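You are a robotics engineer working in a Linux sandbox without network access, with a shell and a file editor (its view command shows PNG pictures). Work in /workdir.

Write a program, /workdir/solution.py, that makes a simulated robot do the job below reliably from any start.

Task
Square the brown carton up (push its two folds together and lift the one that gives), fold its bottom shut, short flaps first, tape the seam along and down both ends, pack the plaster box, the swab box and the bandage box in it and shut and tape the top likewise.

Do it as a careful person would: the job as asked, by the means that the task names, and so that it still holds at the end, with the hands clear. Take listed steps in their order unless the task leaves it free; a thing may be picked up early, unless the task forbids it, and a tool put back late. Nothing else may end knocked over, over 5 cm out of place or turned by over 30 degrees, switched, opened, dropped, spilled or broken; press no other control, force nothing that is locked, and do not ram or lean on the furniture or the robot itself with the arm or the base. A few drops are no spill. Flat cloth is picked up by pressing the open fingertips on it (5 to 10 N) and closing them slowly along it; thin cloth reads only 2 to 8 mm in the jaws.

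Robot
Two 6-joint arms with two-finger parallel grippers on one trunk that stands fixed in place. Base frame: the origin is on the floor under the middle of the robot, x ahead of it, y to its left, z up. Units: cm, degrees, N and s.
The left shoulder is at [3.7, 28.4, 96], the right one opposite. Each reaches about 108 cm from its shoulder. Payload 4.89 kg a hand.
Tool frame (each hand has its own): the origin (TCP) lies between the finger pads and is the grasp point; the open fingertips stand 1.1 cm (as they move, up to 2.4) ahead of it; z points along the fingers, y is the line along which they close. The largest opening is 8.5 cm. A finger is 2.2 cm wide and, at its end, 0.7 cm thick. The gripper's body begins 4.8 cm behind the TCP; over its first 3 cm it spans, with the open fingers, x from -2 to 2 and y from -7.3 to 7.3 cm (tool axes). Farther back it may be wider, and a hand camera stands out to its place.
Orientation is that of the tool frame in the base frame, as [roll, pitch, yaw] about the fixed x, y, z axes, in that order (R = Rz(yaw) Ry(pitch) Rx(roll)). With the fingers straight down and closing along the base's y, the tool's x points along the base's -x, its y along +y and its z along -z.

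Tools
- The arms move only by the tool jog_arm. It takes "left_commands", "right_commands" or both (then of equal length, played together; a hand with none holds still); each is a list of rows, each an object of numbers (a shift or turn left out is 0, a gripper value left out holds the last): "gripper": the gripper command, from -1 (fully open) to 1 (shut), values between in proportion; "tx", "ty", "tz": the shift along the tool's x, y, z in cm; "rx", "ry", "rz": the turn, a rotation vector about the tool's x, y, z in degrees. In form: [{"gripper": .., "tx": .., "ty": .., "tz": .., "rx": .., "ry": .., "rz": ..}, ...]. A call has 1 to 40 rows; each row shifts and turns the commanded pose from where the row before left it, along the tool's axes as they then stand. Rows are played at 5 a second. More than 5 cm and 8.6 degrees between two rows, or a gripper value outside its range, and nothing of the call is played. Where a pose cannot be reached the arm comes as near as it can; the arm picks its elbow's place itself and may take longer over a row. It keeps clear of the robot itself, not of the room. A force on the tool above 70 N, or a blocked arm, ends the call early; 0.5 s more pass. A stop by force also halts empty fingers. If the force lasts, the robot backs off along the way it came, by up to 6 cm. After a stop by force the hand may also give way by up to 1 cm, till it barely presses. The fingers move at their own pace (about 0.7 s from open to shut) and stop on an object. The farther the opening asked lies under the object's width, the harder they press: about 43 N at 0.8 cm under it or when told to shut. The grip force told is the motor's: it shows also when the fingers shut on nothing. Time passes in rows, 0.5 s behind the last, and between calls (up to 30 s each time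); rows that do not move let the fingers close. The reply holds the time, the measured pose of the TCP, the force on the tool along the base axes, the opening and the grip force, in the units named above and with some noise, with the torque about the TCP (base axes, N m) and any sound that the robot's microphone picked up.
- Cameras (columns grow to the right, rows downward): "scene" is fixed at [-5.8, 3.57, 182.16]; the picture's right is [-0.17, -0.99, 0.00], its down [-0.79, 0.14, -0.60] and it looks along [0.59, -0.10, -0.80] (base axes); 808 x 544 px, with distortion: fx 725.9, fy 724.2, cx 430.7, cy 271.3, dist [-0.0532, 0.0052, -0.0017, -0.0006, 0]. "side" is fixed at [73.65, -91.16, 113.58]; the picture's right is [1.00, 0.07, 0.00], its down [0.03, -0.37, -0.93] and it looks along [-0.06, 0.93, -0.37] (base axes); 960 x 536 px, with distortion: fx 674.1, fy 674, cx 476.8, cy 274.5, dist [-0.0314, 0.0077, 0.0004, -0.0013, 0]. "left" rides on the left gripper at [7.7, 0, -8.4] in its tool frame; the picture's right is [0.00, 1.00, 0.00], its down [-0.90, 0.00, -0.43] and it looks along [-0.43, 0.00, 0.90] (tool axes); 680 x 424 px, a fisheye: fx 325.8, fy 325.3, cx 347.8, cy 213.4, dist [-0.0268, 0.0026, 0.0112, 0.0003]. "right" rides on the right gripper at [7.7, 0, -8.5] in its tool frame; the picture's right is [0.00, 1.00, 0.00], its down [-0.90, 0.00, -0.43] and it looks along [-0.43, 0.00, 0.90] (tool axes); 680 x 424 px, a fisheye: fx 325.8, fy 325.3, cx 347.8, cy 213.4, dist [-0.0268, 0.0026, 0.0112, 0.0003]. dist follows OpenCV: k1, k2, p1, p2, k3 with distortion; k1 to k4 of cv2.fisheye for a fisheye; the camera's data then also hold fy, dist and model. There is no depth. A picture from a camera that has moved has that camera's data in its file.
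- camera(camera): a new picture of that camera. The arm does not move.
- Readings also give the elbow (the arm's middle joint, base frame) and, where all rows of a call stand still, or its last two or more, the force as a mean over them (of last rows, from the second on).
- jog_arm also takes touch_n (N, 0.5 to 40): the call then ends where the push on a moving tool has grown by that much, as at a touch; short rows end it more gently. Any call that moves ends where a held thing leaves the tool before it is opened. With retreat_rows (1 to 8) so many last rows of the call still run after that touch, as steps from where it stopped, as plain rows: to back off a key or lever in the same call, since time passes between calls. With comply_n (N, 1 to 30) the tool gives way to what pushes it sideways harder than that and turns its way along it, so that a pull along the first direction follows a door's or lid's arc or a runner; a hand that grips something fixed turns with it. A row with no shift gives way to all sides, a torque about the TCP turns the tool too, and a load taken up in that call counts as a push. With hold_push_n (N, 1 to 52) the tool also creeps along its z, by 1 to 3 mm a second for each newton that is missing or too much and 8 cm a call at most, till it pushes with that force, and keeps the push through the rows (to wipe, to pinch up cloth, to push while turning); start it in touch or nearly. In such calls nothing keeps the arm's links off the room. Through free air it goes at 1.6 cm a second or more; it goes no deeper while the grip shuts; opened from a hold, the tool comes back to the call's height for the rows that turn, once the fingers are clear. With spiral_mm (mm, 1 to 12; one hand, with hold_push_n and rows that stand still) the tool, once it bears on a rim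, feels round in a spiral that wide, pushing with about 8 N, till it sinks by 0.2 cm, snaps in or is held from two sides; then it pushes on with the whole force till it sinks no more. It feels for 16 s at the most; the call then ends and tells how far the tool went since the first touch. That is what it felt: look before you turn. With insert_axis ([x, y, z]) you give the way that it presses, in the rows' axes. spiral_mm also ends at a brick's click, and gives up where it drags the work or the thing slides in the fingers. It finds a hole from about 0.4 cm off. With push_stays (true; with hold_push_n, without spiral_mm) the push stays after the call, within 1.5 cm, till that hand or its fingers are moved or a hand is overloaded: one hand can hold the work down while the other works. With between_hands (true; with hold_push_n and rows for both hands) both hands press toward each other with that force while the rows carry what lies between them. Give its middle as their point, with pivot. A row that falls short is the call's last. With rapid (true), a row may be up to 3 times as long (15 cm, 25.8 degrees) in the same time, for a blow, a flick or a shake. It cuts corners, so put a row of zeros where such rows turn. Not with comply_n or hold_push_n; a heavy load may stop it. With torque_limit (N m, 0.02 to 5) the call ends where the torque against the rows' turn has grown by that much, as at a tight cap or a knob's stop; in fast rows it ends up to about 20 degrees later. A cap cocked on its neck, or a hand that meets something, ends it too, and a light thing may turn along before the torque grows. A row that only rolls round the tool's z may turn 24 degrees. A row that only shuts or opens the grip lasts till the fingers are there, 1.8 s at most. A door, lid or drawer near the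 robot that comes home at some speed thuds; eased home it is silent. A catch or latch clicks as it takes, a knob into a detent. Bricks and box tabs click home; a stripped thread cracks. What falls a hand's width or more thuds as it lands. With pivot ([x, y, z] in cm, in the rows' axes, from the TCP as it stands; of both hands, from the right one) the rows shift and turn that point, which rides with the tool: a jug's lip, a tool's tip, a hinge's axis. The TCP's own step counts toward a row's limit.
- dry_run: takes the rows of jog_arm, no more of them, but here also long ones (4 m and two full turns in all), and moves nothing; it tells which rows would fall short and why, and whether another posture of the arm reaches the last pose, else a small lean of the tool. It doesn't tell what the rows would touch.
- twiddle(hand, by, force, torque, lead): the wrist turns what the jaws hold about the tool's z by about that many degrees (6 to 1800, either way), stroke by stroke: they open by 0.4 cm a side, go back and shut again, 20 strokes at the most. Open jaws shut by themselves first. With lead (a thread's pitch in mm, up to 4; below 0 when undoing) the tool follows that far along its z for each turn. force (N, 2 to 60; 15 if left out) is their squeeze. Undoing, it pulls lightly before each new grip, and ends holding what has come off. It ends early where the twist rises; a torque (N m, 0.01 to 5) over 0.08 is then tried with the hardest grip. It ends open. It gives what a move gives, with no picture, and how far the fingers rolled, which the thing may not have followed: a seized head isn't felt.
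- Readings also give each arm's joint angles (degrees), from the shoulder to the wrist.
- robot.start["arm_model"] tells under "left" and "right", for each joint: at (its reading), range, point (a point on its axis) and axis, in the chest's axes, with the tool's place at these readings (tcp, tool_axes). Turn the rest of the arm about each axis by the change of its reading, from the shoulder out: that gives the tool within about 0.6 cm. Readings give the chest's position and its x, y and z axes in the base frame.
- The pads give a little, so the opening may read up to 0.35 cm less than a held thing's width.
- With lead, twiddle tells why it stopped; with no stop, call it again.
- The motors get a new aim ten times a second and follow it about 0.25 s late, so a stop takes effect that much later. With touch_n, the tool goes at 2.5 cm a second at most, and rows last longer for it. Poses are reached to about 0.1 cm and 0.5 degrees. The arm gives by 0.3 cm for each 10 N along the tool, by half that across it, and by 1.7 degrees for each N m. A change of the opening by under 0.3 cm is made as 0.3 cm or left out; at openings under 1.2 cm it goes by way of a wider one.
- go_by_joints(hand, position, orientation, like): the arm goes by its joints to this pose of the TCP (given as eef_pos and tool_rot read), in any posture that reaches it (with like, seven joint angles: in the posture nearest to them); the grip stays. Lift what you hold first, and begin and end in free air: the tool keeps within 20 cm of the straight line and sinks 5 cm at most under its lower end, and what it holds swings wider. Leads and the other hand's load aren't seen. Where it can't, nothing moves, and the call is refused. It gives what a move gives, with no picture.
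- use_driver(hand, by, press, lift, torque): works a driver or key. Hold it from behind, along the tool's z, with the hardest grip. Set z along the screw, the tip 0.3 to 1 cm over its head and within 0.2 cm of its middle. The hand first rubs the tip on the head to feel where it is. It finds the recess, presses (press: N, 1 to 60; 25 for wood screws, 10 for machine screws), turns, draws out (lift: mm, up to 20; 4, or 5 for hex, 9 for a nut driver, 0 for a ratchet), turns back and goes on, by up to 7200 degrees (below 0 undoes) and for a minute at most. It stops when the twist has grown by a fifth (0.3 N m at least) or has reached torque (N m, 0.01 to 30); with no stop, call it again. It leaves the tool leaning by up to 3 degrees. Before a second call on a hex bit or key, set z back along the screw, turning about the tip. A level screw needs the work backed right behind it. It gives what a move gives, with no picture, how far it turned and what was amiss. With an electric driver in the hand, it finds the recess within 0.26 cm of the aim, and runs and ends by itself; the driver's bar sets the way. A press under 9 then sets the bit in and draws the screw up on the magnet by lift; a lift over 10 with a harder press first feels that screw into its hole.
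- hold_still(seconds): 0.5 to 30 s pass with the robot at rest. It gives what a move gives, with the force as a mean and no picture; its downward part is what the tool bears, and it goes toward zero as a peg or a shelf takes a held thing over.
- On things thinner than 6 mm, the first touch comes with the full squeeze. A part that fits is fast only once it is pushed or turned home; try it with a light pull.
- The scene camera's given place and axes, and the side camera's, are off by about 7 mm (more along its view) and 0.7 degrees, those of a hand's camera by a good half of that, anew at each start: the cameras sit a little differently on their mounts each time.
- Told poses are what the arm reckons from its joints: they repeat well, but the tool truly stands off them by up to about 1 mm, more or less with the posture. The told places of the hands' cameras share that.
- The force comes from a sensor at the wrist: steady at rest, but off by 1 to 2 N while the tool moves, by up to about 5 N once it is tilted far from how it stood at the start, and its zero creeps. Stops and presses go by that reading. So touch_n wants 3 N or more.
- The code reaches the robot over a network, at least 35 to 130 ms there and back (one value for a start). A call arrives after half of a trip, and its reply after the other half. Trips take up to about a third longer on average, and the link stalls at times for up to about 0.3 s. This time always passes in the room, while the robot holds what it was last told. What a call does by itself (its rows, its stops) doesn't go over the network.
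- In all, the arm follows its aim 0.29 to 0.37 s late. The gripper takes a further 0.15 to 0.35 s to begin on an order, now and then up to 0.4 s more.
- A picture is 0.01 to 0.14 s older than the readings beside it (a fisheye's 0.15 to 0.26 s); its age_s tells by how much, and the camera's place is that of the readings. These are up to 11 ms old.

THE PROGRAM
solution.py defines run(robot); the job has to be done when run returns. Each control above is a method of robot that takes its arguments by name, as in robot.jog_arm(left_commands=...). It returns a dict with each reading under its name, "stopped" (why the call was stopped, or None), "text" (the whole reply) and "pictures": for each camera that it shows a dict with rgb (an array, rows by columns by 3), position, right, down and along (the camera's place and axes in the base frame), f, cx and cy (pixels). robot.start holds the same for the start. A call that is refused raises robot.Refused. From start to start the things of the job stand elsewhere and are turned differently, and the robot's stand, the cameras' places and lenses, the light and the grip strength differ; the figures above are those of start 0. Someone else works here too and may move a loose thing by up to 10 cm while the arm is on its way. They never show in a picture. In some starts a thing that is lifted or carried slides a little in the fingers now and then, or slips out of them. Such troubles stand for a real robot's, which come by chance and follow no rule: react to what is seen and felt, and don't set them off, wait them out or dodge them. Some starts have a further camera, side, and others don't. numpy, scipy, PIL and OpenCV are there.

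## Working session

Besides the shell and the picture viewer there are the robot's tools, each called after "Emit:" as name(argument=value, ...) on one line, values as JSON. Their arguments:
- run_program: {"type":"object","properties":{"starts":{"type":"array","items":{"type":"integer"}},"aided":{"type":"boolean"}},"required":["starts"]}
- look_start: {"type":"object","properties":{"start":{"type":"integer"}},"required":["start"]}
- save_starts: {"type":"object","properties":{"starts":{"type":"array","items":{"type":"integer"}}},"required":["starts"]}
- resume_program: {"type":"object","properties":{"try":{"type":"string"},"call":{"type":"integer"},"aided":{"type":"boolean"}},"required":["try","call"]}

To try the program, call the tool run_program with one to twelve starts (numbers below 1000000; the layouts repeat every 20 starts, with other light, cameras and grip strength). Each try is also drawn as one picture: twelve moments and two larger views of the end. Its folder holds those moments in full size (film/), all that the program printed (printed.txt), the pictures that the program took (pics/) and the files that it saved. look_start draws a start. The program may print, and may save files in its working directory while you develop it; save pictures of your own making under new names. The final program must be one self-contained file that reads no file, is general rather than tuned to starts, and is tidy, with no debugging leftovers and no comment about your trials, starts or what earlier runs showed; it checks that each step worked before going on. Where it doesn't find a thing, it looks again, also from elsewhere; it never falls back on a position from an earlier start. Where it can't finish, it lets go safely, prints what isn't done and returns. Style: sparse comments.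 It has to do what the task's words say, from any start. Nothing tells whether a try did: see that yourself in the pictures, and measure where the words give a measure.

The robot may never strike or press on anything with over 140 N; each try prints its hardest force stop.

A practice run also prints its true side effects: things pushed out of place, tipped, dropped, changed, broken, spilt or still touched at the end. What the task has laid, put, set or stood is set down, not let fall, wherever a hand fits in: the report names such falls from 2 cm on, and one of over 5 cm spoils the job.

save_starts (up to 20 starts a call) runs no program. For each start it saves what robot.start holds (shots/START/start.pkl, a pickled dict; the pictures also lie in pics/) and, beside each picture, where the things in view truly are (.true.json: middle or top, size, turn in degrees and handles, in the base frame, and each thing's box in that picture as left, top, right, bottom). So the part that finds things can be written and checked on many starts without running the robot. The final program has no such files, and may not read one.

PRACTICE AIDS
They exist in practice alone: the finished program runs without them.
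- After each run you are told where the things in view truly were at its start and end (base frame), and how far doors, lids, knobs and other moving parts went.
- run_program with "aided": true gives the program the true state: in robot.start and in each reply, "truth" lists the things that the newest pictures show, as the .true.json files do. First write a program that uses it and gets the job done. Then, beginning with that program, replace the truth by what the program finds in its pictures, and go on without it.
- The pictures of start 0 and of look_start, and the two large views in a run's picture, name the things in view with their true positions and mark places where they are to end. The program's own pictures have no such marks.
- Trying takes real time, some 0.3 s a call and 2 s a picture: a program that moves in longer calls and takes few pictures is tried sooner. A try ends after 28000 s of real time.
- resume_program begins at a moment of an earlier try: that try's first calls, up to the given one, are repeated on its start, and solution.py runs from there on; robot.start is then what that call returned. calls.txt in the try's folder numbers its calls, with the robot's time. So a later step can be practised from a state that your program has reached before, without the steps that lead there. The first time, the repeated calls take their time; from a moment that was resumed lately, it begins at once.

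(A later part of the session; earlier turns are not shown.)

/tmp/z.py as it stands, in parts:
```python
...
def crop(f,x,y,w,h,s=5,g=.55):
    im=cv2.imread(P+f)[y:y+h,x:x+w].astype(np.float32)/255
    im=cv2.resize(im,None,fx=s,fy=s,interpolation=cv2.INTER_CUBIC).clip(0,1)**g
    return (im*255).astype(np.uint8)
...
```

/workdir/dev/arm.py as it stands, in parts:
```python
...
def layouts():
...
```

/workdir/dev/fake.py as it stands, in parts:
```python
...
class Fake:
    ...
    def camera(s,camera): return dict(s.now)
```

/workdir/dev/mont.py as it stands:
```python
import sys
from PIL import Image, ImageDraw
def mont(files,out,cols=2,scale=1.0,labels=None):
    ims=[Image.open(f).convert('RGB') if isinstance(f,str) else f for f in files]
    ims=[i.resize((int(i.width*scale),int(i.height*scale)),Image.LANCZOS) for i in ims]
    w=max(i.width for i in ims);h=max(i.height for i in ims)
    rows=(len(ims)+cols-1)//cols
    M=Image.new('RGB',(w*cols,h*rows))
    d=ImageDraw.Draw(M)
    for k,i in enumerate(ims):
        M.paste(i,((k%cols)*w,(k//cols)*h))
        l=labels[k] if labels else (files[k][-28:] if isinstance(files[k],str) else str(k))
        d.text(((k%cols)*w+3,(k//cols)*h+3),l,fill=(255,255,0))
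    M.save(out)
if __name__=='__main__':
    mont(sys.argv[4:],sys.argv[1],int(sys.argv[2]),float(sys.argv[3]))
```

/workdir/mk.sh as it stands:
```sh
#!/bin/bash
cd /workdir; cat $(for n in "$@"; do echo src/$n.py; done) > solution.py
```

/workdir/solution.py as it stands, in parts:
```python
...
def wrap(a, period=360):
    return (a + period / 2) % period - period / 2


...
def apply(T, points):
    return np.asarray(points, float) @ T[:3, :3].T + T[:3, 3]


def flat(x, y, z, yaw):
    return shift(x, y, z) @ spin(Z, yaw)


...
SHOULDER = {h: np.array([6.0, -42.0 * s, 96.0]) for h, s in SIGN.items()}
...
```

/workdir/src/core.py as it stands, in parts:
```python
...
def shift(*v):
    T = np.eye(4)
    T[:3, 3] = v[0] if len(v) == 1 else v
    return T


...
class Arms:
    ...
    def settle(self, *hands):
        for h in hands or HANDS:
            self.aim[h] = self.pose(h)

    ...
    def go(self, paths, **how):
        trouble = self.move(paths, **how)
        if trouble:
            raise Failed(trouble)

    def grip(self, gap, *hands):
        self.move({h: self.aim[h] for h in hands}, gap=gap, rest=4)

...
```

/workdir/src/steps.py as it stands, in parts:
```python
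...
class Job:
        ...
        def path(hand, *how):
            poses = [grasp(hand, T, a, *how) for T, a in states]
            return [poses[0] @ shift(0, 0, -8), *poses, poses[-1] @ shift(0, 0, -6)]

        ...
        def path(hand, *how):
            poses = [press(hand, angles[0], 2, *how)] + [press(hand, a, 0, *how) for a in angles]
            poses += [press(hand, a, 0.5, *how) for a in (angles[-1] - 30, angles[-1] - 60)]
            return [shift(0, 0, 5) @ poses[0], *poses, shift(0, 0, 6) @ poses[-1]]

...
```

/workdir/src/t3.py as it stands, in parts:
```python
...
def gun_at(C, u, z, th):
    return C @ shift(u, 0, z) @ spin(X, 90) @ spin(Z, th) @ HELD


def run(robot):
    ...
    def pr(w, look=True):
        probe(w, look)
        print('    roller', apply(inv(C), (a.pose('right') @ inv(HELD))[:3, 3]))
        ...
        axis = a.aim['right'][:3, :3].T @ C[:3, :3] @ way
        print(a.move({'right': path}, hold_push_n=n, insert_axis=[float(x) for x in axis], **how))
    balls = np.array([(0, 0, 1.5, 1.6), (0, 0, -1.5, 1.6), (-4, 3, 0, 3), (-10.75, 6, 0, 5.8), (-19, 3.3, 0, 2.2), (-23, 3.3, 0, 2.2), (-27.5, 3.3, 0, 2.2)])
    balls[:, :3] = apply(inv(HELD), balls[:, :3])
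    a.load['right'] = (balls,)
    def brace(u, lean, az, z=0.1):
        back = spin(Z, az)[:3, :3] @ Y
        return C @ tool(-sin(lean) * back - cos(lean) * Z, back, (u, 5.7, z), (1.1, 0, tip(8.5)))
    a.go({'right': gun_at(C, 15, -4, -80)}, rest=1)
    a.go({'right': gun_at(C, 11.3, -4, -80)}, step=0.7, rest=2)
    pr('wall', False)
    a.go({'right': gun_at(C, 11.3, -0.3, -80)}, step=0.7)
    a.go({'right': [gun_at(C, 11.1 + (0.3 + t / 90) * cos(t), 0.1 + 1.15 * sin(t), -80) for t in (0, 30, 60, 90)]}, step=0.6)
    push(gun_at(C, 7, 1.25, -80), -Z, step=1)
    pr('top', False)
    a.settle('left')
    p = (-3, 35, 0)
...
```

View /workdir/v/a.png

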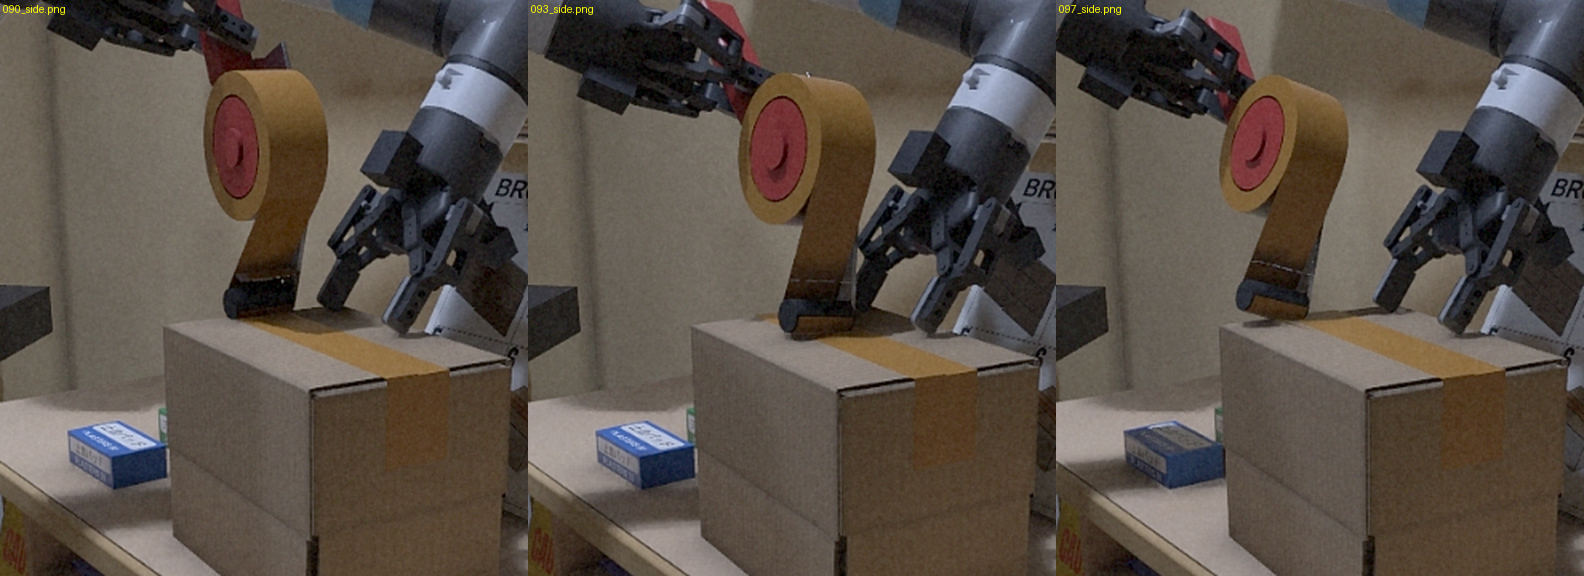

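```bash
cd /workdir
python3 - <<'EOF'
s=open('src/t3.py').read()
i=s.index("    a.go({'right': gun_at(C, 15, -4, -80)}, rest=1)")
s=s[:i]+'''    a.go({'right': [gun_at(C, u, z, -70) for u, z in ((-12, 1.3), (-12.7, 0.8), (-12.8, 0))]}, step=0.5, rest=1)
    pr('round', False)
    a.go({'right': gun_at(C, -11.6, -0.2, -70)}, step=0.4, rest=2)
    pr('wall', False)
    a.go({'right': gun_at(C, -11.6, -4, -70)}, step=0.5, rest=3)
    pr('down')
    a.settle('right')
    a.go({'right': gun_at(C, -14, -4, -70)}, step=0.4, rest=3)
    pr('off 1', False)
    a.go({'right': gun_at(C, -19, -4, -70)}, step=0.6, rest=3)
    pr('off 2')
    robot.camera(camera='scene')
'''
open('src/t3.py','w').write(s)
EOF
./mk.sh core steps dev lay t3
```

```text
(no output)
```

Emit:
resume_program(try="024_start13", call=64, aided=true)

```text
start 13: the program ran to its end; ended at 199 s after 8 calls; force stops 0; side effects: carton back bottom is still touched; carton gun is still touched; picture: runs/025_start13/film.png
truly, at the start (base frame, cm): brown carton middle [65.0, -7.1, 72.2], turned -45.0 degrees; plaster box middle [42.1, 6.0, 73.6], turned -45.0 degrees; brown carton inside top [62.0, -10.1, 79.8], turned -45.0 degrees; swab box middle [48.8, 12.7, 73.9], turned -45.0 degrees; bandage box middle [58.8, 17.6, 73.8], turned 11.0 degrees; brown carton back bottom flap middle [69.5, -23.8, 73.1], turned to 0.0 degrees (shut 90.0, open 0.0); brown carton right bottom flap middle [72.3, -26.0, 72.4], turned to -0.0 degrees (shut 90.0, open 0.0); brown carton back wall middle [75.6, -17.7, 73.1], turned to 178.0 degrees (shut 90.0, open 0.0); brown carton right wall middle [78.1, -20.2, 72.4], turned to 2.0 degrees (shut 90.0, open 0.0); brown carton front bottom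 flap middle [58.9, -13.2, 72.2], turned to 0.0 degrees (shut 90.0, open 0.0); brown carton right top flap middle [83.9, -14.3, 72.4], turned to -0.0 degrees (shut 90.0, open 0.0); brown carton back top flap middle [81.7, -11.6, 73.1], turned to 0.0 degrees (shut 90.0, open 0.0); brown carton left bottom flap middle [56.7, -10.4, 72.8], turned to 0.0 degrees (shut 90.0, open 0.0); red tape gun middle [96.5, -32.9, 74.9], turned 45.0 degrees; brown carton left wall middle [62.5, -4.6, 72.8], turned to 2.0 degrees (shut 90.0, open 0.0); brown carton front top flap middle [71.1, -1.0, 72.2], turned to 0.0 degrees (shut 90.0, open 0.0)
truly, at the end (base frame, cm): brown carton middle [58.6, -16.8, 84.4], turned -50.0 degrees; plaster box middle [42.1, 6.0, 73.6], turned -45.0 degrees; brown carton inside top [64.5, -11.9, 88.6], turned -50.0 degrees; swab box middle [48.8, 12.7, 73.9], turned -45.0 degrees; bandage box middle [58.8, 17.6, 73.8], turned 11.0 degrees; brown carton back bottom flap middle [67.7, -9.6, 89.2], turned to 90.4 degrees (shut 90.0, open 0.0); red tape gun middle [52.2, 2.8, 99.5], turned -56.0 degrees; brown carton left bottom flap middle [59.8, -6.3, 88.6], turned to 93.3 degrees (shut 90.0, open 0.0); brown carton back wall middle [70.6, -7.2, 84.4], turned to 91.1 degrees (shut 90.0, open 0.0); brown carton front bottom flap middle [61.5, -14.3, 89.2], turned to 90.5 degrees (shut 90.0, open 0.0); brown carton left wall middle [57.5, -3.3, 84.4], turned to 88.9 degrees (shut 90.0, open 0.0); brown carton right bottom flap middle [69.3, -17.6, 88.7], turned to 92.2 degrees (shut 90.0, open 0.0); brown carton right wall middle [71.7, -20.6, 84.4], turned to 88.9 degrees (shut 90.0, open 0.0); brown carton left top flap middle [57.5, -3.3, 76.1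], turned to -0.0 degrees (shut 90.0, open 0.0); brown carton front top flap middle [58.6, -16.7, 75.8], turned to 0.1 degrees (shut 90.0, open 0.0); brown carton right top flap middle [71.7, -20.6, 76.2], turned to -0.0 degrees (shut 90.0, open 0.0)
truly, parts that move: brown carton back bottom flap turns from 90 (shut) to 0 (open) degrees: 0 at the start, 0 to 90.4 on the way, 90.4 at the end; brown carton right bottom flap turns from 90 (shut) to 0 (open) degrees: -0 at the start, -0 to 92.2 on the way, 92.2 at the end; brown carton back wall turns from 90 (shut) to 0 (open) degrees: 178 at the start, 91.1 to 178 on the way, 91.1 at the end; brown carton right wall turns from 90 (shut) to 0 (open) degrees: 2 at the start, 2 to 88.9 on the way, 88.9 at the end; brown carton front bottom flap turns from 90 (shut) to 0 (open) degrees: 0 at the start, 0 to 90.5 on the way, 90.5 at the end; brown carton right top flap turns from 90 (shut) to 0 (open) degrees: -0 at the start, -0 to -0 on the way, -0 at the end; brown carton back top flap turns from 90 (shut) to 0 (open) degrees: 0 at the start, 0 to 1.3 on the way, 1.3 at the end; brown carton left bottom flap turns from 90 (shut) to 0 (open) degrees: 0 at the start, 0 to 93.4 on the way, 93.3 at the end
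[round] t=187.6  []
    l [-2.99  5.51  1.76] e [0.01 0.02 0.01] F [-1.5 -2.6 14.9] T [0.35 0.11 0.05] g 8.55 [  19   51   53   84   60 -126]
    r [-16.57  -0.09  19.77] e [ 0.    0.11 -0.35] F [ 1.4  0.1 -2.1] T [-0.2   0.36  0.15] g 2.21 [ 30  10 122 193  91 159]
    roller [-13.27   0.01  -0.44]
[wall] t=189.5  []
    l [-2.99  5.51  1.76] e [0.01 0.02 0.01] F [-1.6 -2.7 14.6] T [0.34 0.08 0.07] g 8.55 [  19   51   53   84   60 -126]
    r [-15.43  -0.12  19.55] e [-0.06  0.08 -0.37] F [-2.   0.9 -2.6] T [-0.13  0.89  0.04] g 2.21 [ 28  10 122 194  89 159]
    roller [-12.52   0.01  -0.72]
[down] t=192.5  ['heard: snap, rip, snap']
    l [-3.02  5.43  1.72] e [-0.02 -0.07 -0.03] F [-0.5 -3.5 13.5] T [0.31 0.05 0.14] g 8.55 [  19   51   53   84   60 -126]
    r [-16.05  -0.25  18.24] e [-0.68 -0.05  2.12] F [-11.4   3.   48.1] T [0.58 0.2  0.47] g 2.21 [ 29  13 124 203  89 158]
    STATE backB=90 backT=1 backW=91 frontB=90 frontT=1 leftB=90 leftT=-0 leftW=89 rightB=90 rightW=89
     brown carton [-0.15 -7.54 -4.7 ] yaw 0.3 tilt 90
     red tape gun [-12.51   0.12  13.3 ] yaw -0.7 tilt 90
    roller [-12.52   1.15  -1.88]
[off 1] t=195.3  []
    l [-3.03  5.35  1.73] e [-0.03 -0.14 -0.02] F [-0.4 -5.  14.2] T [0.24 0.06 0.14] g 8.55 [  19   50   53   84   60 -126]
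    r [-17.64  -0.35  16.2 ] e [ 0.13 -0.15  0.08] F [-9.9  4.1 49.2] T [ 0.43 -1.12  0.14] g 2.38 [ 32  15 124 201  95 158]
    roller [-13.17  -0.24  -3.78]
[off 2] t=198.5  []
    l [-2.97  5.53  1.73] e [ 0.03  0.04 -0.02] F [-1.9 -2.1 14.8] T [0.24 0.04 0.12] g 8.55 [  19   50   53   84   60 -126]
    r [-22.2   -0.19  13.74] e [ 0.57  0.01 -2.38] F [ 1.7  1.1 -2.2] T [-0.26  0.37  0.14] g 2.21 [ 38  17 122 197  98 163]
    STATE backB=90 backT=1 backW=91 frontB=90 frontT=0 leftB=93 leftT=-0 leftW=89 rightB=92 rightW=89
     brown carton [-0.09 -7.46 -4.7 ] yaw 0.3 tilt 90
     red tape gun [-19.26   0.13  10.3 ] yaw -5.7 tilt 88
    roller [-18.74  -1.26  -6.41]
```

```bash
cd /workdir && python3 - <<'EOF'
import sys; sys.path.insert(0,'dev')
from mont import mont
from PIL import Image
import glob
fs=sorted(glob.glob('runs/025_start13/pics/*.png')); print(fs)
g=lambda f,b:Image.open(f).convert('RGB').crop(b).point(lambda x:255*(x/255)**0.7)
mont([g(f,(280,20,610,380)) if 'side' in f else g(f,(330,180,660,540)) for f in fs][-3:],'v/a.png',3,1.6)
EOF
```

```text
['runs/025_start13/pics/092_side.png', 'runs/025_start13/pics/097_side.png', 'runs/025_start13/pics/100_side.png', 'runs/025_start13/pics/101_scene.png']
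```

View /workdir/v/a.png

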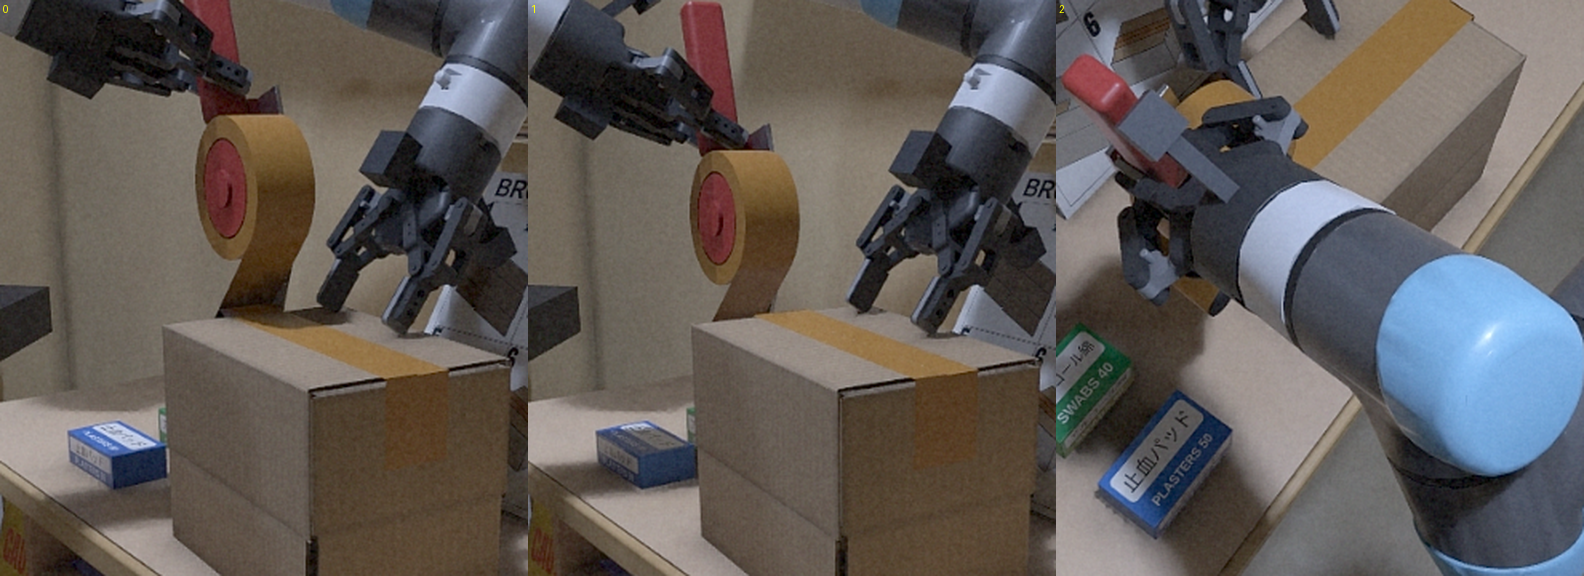

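```bash
cd /workdir
python3 - <<'EOF'
s=open('src/t3.py').read()
i=s.index("    a.go({'right': [gun_at(C, u, z, -70) for u, z in ((-12, 1.3)")
s=s[:i]+'''    a.go({'right': gun_at(C, -11, 1.45, -42)}, rest=1)
    pr('leaned', False)
    a.go({'right': [gun_at(C, u, z, -42) for u, z in ((-12, 1.4), (-12.7, 1.0), (-12.7, 0.3))]}, step=0.5, rest=1)
    pr('round', False)
    a.go({'right': gun_at(C, -11.3, 0.2, -42)}, step=0.4, rest=2)
    pr('wall', False)
    a.go({'right': gun_at(C, -11.3, -5.5, -42)}, step=0.5, rest=3)
    pr('down', False)
    for th in (-52, -60, -68):
        a.go({'right': gun_at(C, -11.5, -5.5, th)}, turn=3, rest=2)
        pr(f'cut {th}', False)
    a.settle('right')
    a.go({'right': gun_at(C, -16, -5.5, -68)}, step=0.6, rest=3)
    pr('off 1', False)
    a.go({'right': [gun_at(C, -17, 6, -68), shift(C[:3, 1] * -12) @ gun_at(C, 0, 8, -68), shift(C[:3, 1] * -12) @ gun_at(C, 20, 6, -68)]}, rest=3)
    pr('off 2')
    robot.camera(camera='scene')
'''
open('src/t3.py','w').write(s)
EOF
./mk.sh core steps dev lay t3
```

```text
(no output)
```

Emit:
resume_program(try="024_start13", call=64, aided=true)

```text
start 13: the program ran to its end; ended at 208 s after 11 calls; force stops 0; side effects: carton back bottom is still touched; carton gun is still touched; picture: runs/026_start13/film.png
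truly, at the start (base frame, cm): brown carton middle [65.0, -7.1, 72.2], turned -45.0 degrees; plaster box middle [42.1, 6.0, 73.6], turned -45.0 degrees; brown carton inside top [62.0, -10.1, 79.8], turned -45.0 degrees; swab box middle [48.8, 12.7, 73.9], turned -45.0 degrees; bandage box middle [58.8, 17.6, 73.8], turned 11.0 degrees; brown carton back bottom flap middle [69.5, -23.8, 73.1], turned to 0.0 degrees (shut 90.0, open 0.0); brown carton right bottom flap middle [72.3, -26.0, 72.4], turned to -0.0 degrees (shut 90.0, open 0.0); brown carton back wall middle [75.6, -17.7, 73.1], turned to 178.0 degrees (shut 90.0, open 0.0); brown carton right wall middle [78.1, -20.2, 72.4], turned to 2.0 degrees (shut 90.0, open 0.0); brown carton front bottom flap middle [58.9, -13.2, 72.2], turned to 0.0 degrees (shut 90.0, open 0.0); brown carton right top flap middle [83.9, -14.3, 72.4], turned to -0.0 degrees (shut 90.0, open 0.0); brown carton back top flap middle [81.7, -11.6, 73.1], turned to 0.0 degrees (shut 90.0, open 0.0); brown carton left bottom flap middle [56.7, -10.4, 72.8], turned to 0.0 degrees (shut 90.0, open 0.0); red tape gun middle [96.5, -32.9, 74.9], turned 45.0 degrees; brown carton left wall middle [62.5, -4.6, 72.8], turned to 2.0 degrees (shut 90.0, open 0.0); brown carton front top flap middle [71.1, -1.0, 72.2], turned to 0.0 degrees (shut 90.0, open 0.0)
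truly, at the end (base frame, cm): brown carton middle [59.4, -17.4, 84.4], turned -49.0 degrees; plaster box middle [42.1, 6.0, 73.6], turned -45.0 degrees; brown carton inside top [65.2, -12.4, 88.6], turned -49.0 degrees; swab box middle [48.8, 12.7, 73.9], turned -45.0 degrees; bandage box middle [58.8, 17.6, 73.8], turned 11.0 degrees; brown carton back bottom flap middle [68.2, -10.0, 89.2], turned to 90.3 degrees (shut 90.0, open 0.0); brown carton left bottom flap middle [60.4, -7.0, 88.8], turned to 90.0 degrees (shut 90.0, open 0.0); brown carton back wall middle [71.1, -7.5, 84.4], turned to 91.0 degrees (shut 90.0, open 0.0); red tape gun middle [68.1, -35.1, 110.0], turned -47.0 degrees; brown carton front bottom flap middle [62.3, -14.9, 89.2], turned to 90.3 degrees (shut 90.0, open 0.0); brown carton left wall middle [57.9, -4.0, 84.4], turned to 89.0 degrees (shut 90.0, open 0.0); brown carton right bottom flap middle [70.2, -18.0, 88.8], turned to 90.0 degrees (shut 90.0, open 0.0); brown carton back top flap middle [71.0, -7.6, 75.8], turned to 1.7 degrees (shut 90.0, open 0.0); brown carton right wall middle [72.6, -20.9, 84.4], turned to 89.0 degrees (shut 90.0, open 0.0); brown carton left top flap middle [57.9, -4.0, 76.1], turned to -0.0 degrees (shut 90.0, open 0.0); brown carton front top flap middle [59.4, -17.4, 75.8], turned to -0.1 degrees (shut 90.0, open 0.0)
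truly, parts that move: brown carton back bottom flap turns from 90 (shut) to 0 (open) degrees: 0 at the start, 0 to 90.3 on the way, 90.3 at the end; brown carton right bottom flap turns from 90 (shut) to 0 (open) degrees: -0 at the start, -0 to 90 on the way, 90 at the end; brown carton back wall turns from 90 (shut) to 0 (open) degrees: 178 at the start, 91 to 178 on the way, 91 at the end; brown carton right wall turns from 90 (shut) to 0 (open) degrees: 2 at the start, 2 to 89 on the way, 89 at the end; brown carton front bottom flap turns from 90 (shut) to 0 (open) degrees: 0 at the start, 0 to 90.3 on the way, 90.3 at the end; brown carton right top flap turns from 90 (shut) to 0 (open) degrees: -0 at the start, -0 to -0 on the way, -0 at the end; brown carton back top flap turns from 90 (shut) to 0 (open) degrees: 0 at the start, 0 to 1.7 on the way, 1.7 at the end; brown carton left bottom flap turns from 90 (shut) to 0 (open) degrees: 0 at the start, 0 to 90 on the way, 90 at the end
 1.7  0.5 -2.6] T [-0.15  0.5   0.19] g 2.21 [ 48  24 118 207 119 141]
    roller [-13.28  -0.04  -0.17]
[wall] t=191.3  ['heard: rip']
    l [-2.98  5.51  1.76] e [0.03 0.02 0.01] F [-1.1 -2.6 14.4] T [0.31 0.08 0.11] g 8.55 [  19   51   53   84   60 -126]
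    r [-24.37  -0.14  16.08] e [-0.3   0.06 -0.12] F [-3.3  1.4 -1.7] T [-0.23  1.23  0.07] g 2.21 [ 46  23 119 208 117 142]
    roller [-12.4   -0.01  -0.53]
[down] t=195.0  ['heard: rip']
    l [-2.98  5.51  1.76] e [0.03 0.02 0.01] F [-1.1 -2.7 14.5] T [0.33 0.07 0.14] g 8.55 [  19   50   53   84   60 -126]
    r [-24.42  -0.2   10.41] e [-0.34  0.   -0.09] F [-2.2  0.6 -1.7] T [-0.2   1.19  0.18] g 2.21 [ 47  30 120 216 117 142]
    roller [-12.4   -0.08  -6.17]
[cut -52] t=197.0  ['heard: snap']
    l [-2.9   5.49  1.74] e [ 0.1  -0.   -0.01] F [ 2.2 -2.6 14.1] T [0.26 0.02 0.3 ] g 8.55 [  19   50   53   84   60 -126]
    r [-21.76  -0.19  12.41] e [-0.45  0.01 -0.06] F [-7.3  0.9  0.9] T [-0.14  1.09  0.01] g 2.21 [ 41  24 122 210 108 149]
    roller [-12.83  -0.11  -6.02]
[cut -60] t=198.7  []
    l [-2.87  5.49  1.69] e [ 0.13 -0.   -0.06] F [ 3.9 -1.4 12.8] T [ 0.26 -0.33  0.32] g 8.65 [  19   50   53   85   60 -126]
    r [-19.3   -0.3   13.82] e [-0.59 -0.1   0.16] F [-11.5   0.4   7.1] T [-0.2   1.42  0.2 ] g 2.24 [ 35  19 124 206  99 154]
    roller [-13.16  -0.01  -5.71]
[cut -68] t=200.5  []
    l [-2.87  5.49  1.65] e [ 0.13 -0.   -0.1 ] F [ 5.1 -1.  11.1] T [ 0.23 -0.43  0.22] g 8.68 [  19   50   54   85   60 -126]
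    r [-16.72  -0.3   14.94] e [-0.75 -0.1   0.46] F [-15.5   0.5  13.9] T [-0.06  1.61  0.2 ] g 2.28 [ 30  16 125 203  90 159]
    roller [-13.46   0.11  -5.27]
[off 1] t=203.2  []
    l [-2.88  5.5   1.66] e [ 0.12  0.   -0.09] F [ 3.  -1.6 12.5] T [ 0.22 -0.42  0.18] g 8.65 [  19   50   54   85   60 -126]
    r [-19.77  -0.03  13.52] e [ 0.7   0.17 -0.96] F [ 1.7  0.6 -2.2] T [-0.21  0.42  0.17] g 2.24 [ 36  19 123 204  99 157]
    roller [-14.55  -0.14  -6.28]
[off 2] t=208.2  []
    l [-2.89  5.51  1.66] e [ 0.11  0.01 -0.09] F [ 2.3 -1.6 12.5] T [ 0.23 -0.43  0.15] g 8.65 [  19   50   54   85   60 -126]
    r [ 15.72 -12.25  26.3 ] e [ 0.19 -0.05  0.32] F [ 0.9  0.7 -2.7] T [-0.19  0.38  0.06] g 2.21 [-19  -3 123 174  52 128]
    STATE backB=90 backT=2 backW=91 frontB=90 frontT=-0 leftB=90 leftT=-0 leftW=89 rightB=90 rightW=89
     brown carton [ 0.88 -7.23 -4.7 ] yaw 1.3 tilt 90
     red tape gun [ 20.06 -11.84  20.9 ] yaw 3.3 tilt 91
    roller [ 20.92 -12.38   6.5 ]
```

```bash
cd /workdir && head -9 runs/026_start13/printed.txt; tail -12 runs/026_start13/calls.txt; python3 - <<'EOF'
from PIL import Image
import glob
f=sorted(glob.glob('runs/026_start13/pics/*scene.png'))[-1]
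Image.open(f).convert('RGB').crop((350,120,720,430)).point(lambda x:255*(x/255)**0.7).resize((1110,930),Image.LANCZOS).save('v/a.png')
EOF
```

```text
[leaned] t=187.0  []
    l [-3.    5.5   1.76] e [0.01 0.01 0.01] F [-1.5 -2.4 14.7] T [0.33 0.08 0.05] g 8.55 [  19   51   53   84   60 -126]
    r [-23.9   -0.21  17.39] e [-0.12 -0.01 -0.06] F [-0.1  0.2  3.5] T [-0.23 -0.08  0.09] g 2.21 [ 46  22 118 207 118 140]
    roller [-11.36  -0.07   1.2 ]
[round] t=189.3  []
    l [-3.    5.5   1.76] e [0.01 0.01 0.01] F [-1.5 -2.7 14.6] T [0.32 0.12 0.05] g 8.55 [  19   51   53   84   60 -126]
    r [-25.63  -0.13  16.16] e [-0.15  0.07 -0.14] F [ 1.7  0.5 -2.6] T [-0.15  0.5   0.19] g 2.21 [ 48  24 118 207 119 141]
    roller [-13.28  -0.04  -0.17]
[wall] t=191.3  ['heard: rip']
64 185.2 s camera
65 187.0 s jog_arm
66 189.3 s jog_arm
67 191.3 s jog_arm
68 195.0 s jog_arm
69 197.0 s jog_arm
70 198.7 s jog_arm
71 200.5 s jog_arm
72 203.2 s jog_arm
73 208.2 s jog_arm
74 208.3 s camera
75 208.4 s camera
```

View /workdir/v/a.png

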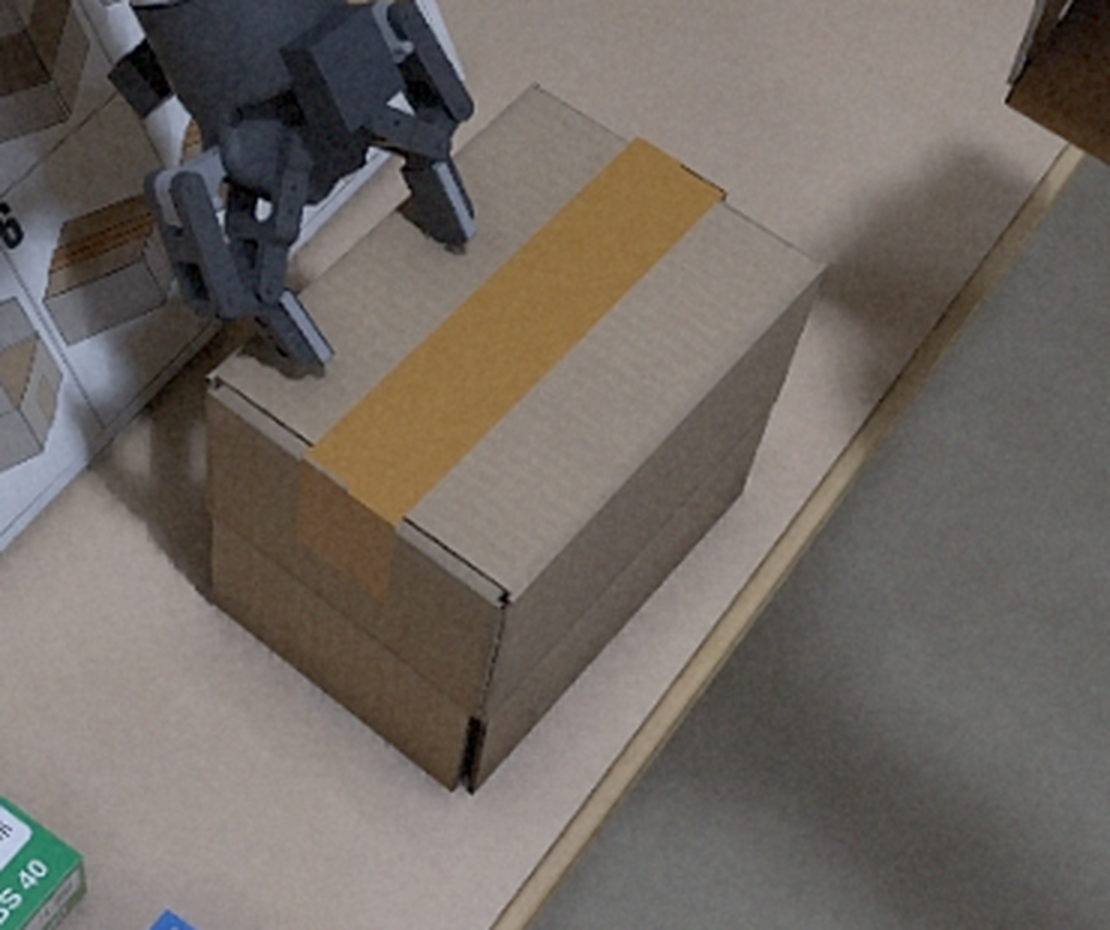

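```bash
cd /workdir
python3 - <<'EOF'
exec(open('solution.py').read())
import sys; sys.path.insert(0,'dev')
from arm import layouts
L=layouts()
for i,T in enumerate(L):
    c=T['brown carton']; F=flat(*c['centre'][:2],72,c['yaw']); W=inv(F)
    s=f"{i:2d} c={c['centre'][:2]} y={c['yaw']:.0f} shL={apply(W,SHOULDER['left'])[:2].round()} shR={apply(W,SHOULDER['right'])[:2].round()} "
    for n in ('plaster box','swab box','bandage box','red tape gun','carton leaflet'):
        if n in T: s+=f" {n[0]}{apply(W,T[n]['centre'])[:2].round().astype(int)}/{wrap(T[n]['yaw']-c['yaw'],180 if 'box' in n else 360):.0f}"
    print(s)
EOF
```

```text
 0 c=[72.1, -14.2] y=-45 shL=[-86.  -7.] shR=[-27. -66.]  p[-29 -10]/42 s[-28   1]/13 b[-22  15]/5
 1 c=[52.7, -5.6] y=-51 shL=[-66.  -6.] shR=[ -1. -59.]  p[-25  -9]/82 s[-21   4]/-79 b[-24  15]/-81 r[47 17]/80 c[12 28]/8
 2 c=[65.0, -7.1] y=-45 shL=[-76.  -7.] shR=[-17. -66.]  p[-23  -8]/1 s[-20   2]/-29 b[-21  14]/17
 3 c=[40.9, -14.1] y=-99 shL=[-50. -43.] shR=[ 33. -30.]  p[-26 -14]/-4 s[-21  -3]/12 b[-28   7]/83 r[41 16]/90 c[ 5 25]/9
 4 c=[65.0, -18.4] y=-51 shL=[-84.  -8.] shR=[-19. -61.]  p[-34  -5]/-72 s[-26   1]/-83 b[-28  15]/-38
 5 c=[75.4, -16.9] y=-51 shL=[-89. -17.] shR=[-24. -70.]  p[-30 -13]/21 s[-24   1]/81 b[-35   8]/12
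 6 c=[71.4, -2.4] y=-50 shL=[-76. -22.] shR=[-12. -76.]  p[-34 -10]/6 s[-35   1]/-4 b[-27  14]/-82 c[ 0 25]/8
 7 c=[66.7, -10.2] y=-44 shL=[-80.  -5.] shR=[-22. -65.]  p[-28  -9]/-34 s[-28   3]/-71 b[-27  14]/1 r[37  2]/96
 8 c=[71.5, -13.7] y=-40 shL=[-86.   1.] shR=[-32. -64.]  p[-37   1]/-6 s[-39  11]/24 b[-36  22]/35 c[ 3 28]/-5
 9 c=[75.0, -13.7] y=-35 shL=[-88.   6.] shR=[-40. -63.]  p[-33   0]/-62 s[-27  10]/-9 b[-21  20]/28
10 c=[65.0, 0.0] y=-45 shL=[-71. -12.] shR=[-12. -71.]  p[-24  -9]/-80 s[-28   3]/-41 b[-25  12]/0
11 c=[68.1, -10.5] y=-45 shL=[-81.  -7.] shR=[-22. -66.]  p[-29  -8]/-6 s[-33   2]/1 b[-26  15]/-32 r[39  6]/111
12 c=[73.0, -10.3] y=-40 shL=[-85.  -3.] shR=[-31. -67.]  p[-28  -4]/-7 s[-32   7]/20 b[-31  19]/-58
13 c=[65.0, -7.1] y=-45 shL=[-76.  -7.] shR=[-17. -66.]  p[-25  -7]/0 s[-25   3]/0 b[-22  13]/56 r[41  4]/90
14 c=[69.5, -17.9] y=-37 shL=[-87.  10.] shR=[-36. -57.]  p[-34   0]/-1 s[-27  12]/-26 b[-23  23]/-22 c[ 6 27]/-8
15 c=[77.5, -16.9] y=-53 shL=[-90. -22.] shR=[-23. -72.]  p[-29 -10]/48 s[-35   1]/7 b[-30  12]/-7
16 c=[68.6, -3.6] y=-45 shL=[-77. -12.] shR=[-17. -71.]  p[-25 -10]/36 s[-29   3]/-61 b[-30  14]/-77 r[40  4]/90
17 c=[65.9, -0.8] y=-29 shL=[-73.   8.] shR=[-32. -65.]  p[-24   4]/-18 s[-18  13]/-19 b[-24  26]/-68
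18 c=[75.6, -10.6] y=-45 shL=[-86. -12.] shR=[-27. -71.]  p[-25  -7]/0 s[-26   3]/6 b[-30  13]/81 c[ 8 24]/0
19 c=[73.1, -19.6] y=-39 shL=[-91.   6.] shR=[-38. -60.]  p[-36  -2]/-70 s[-33   9]/0 b[-31  21]/-33
```

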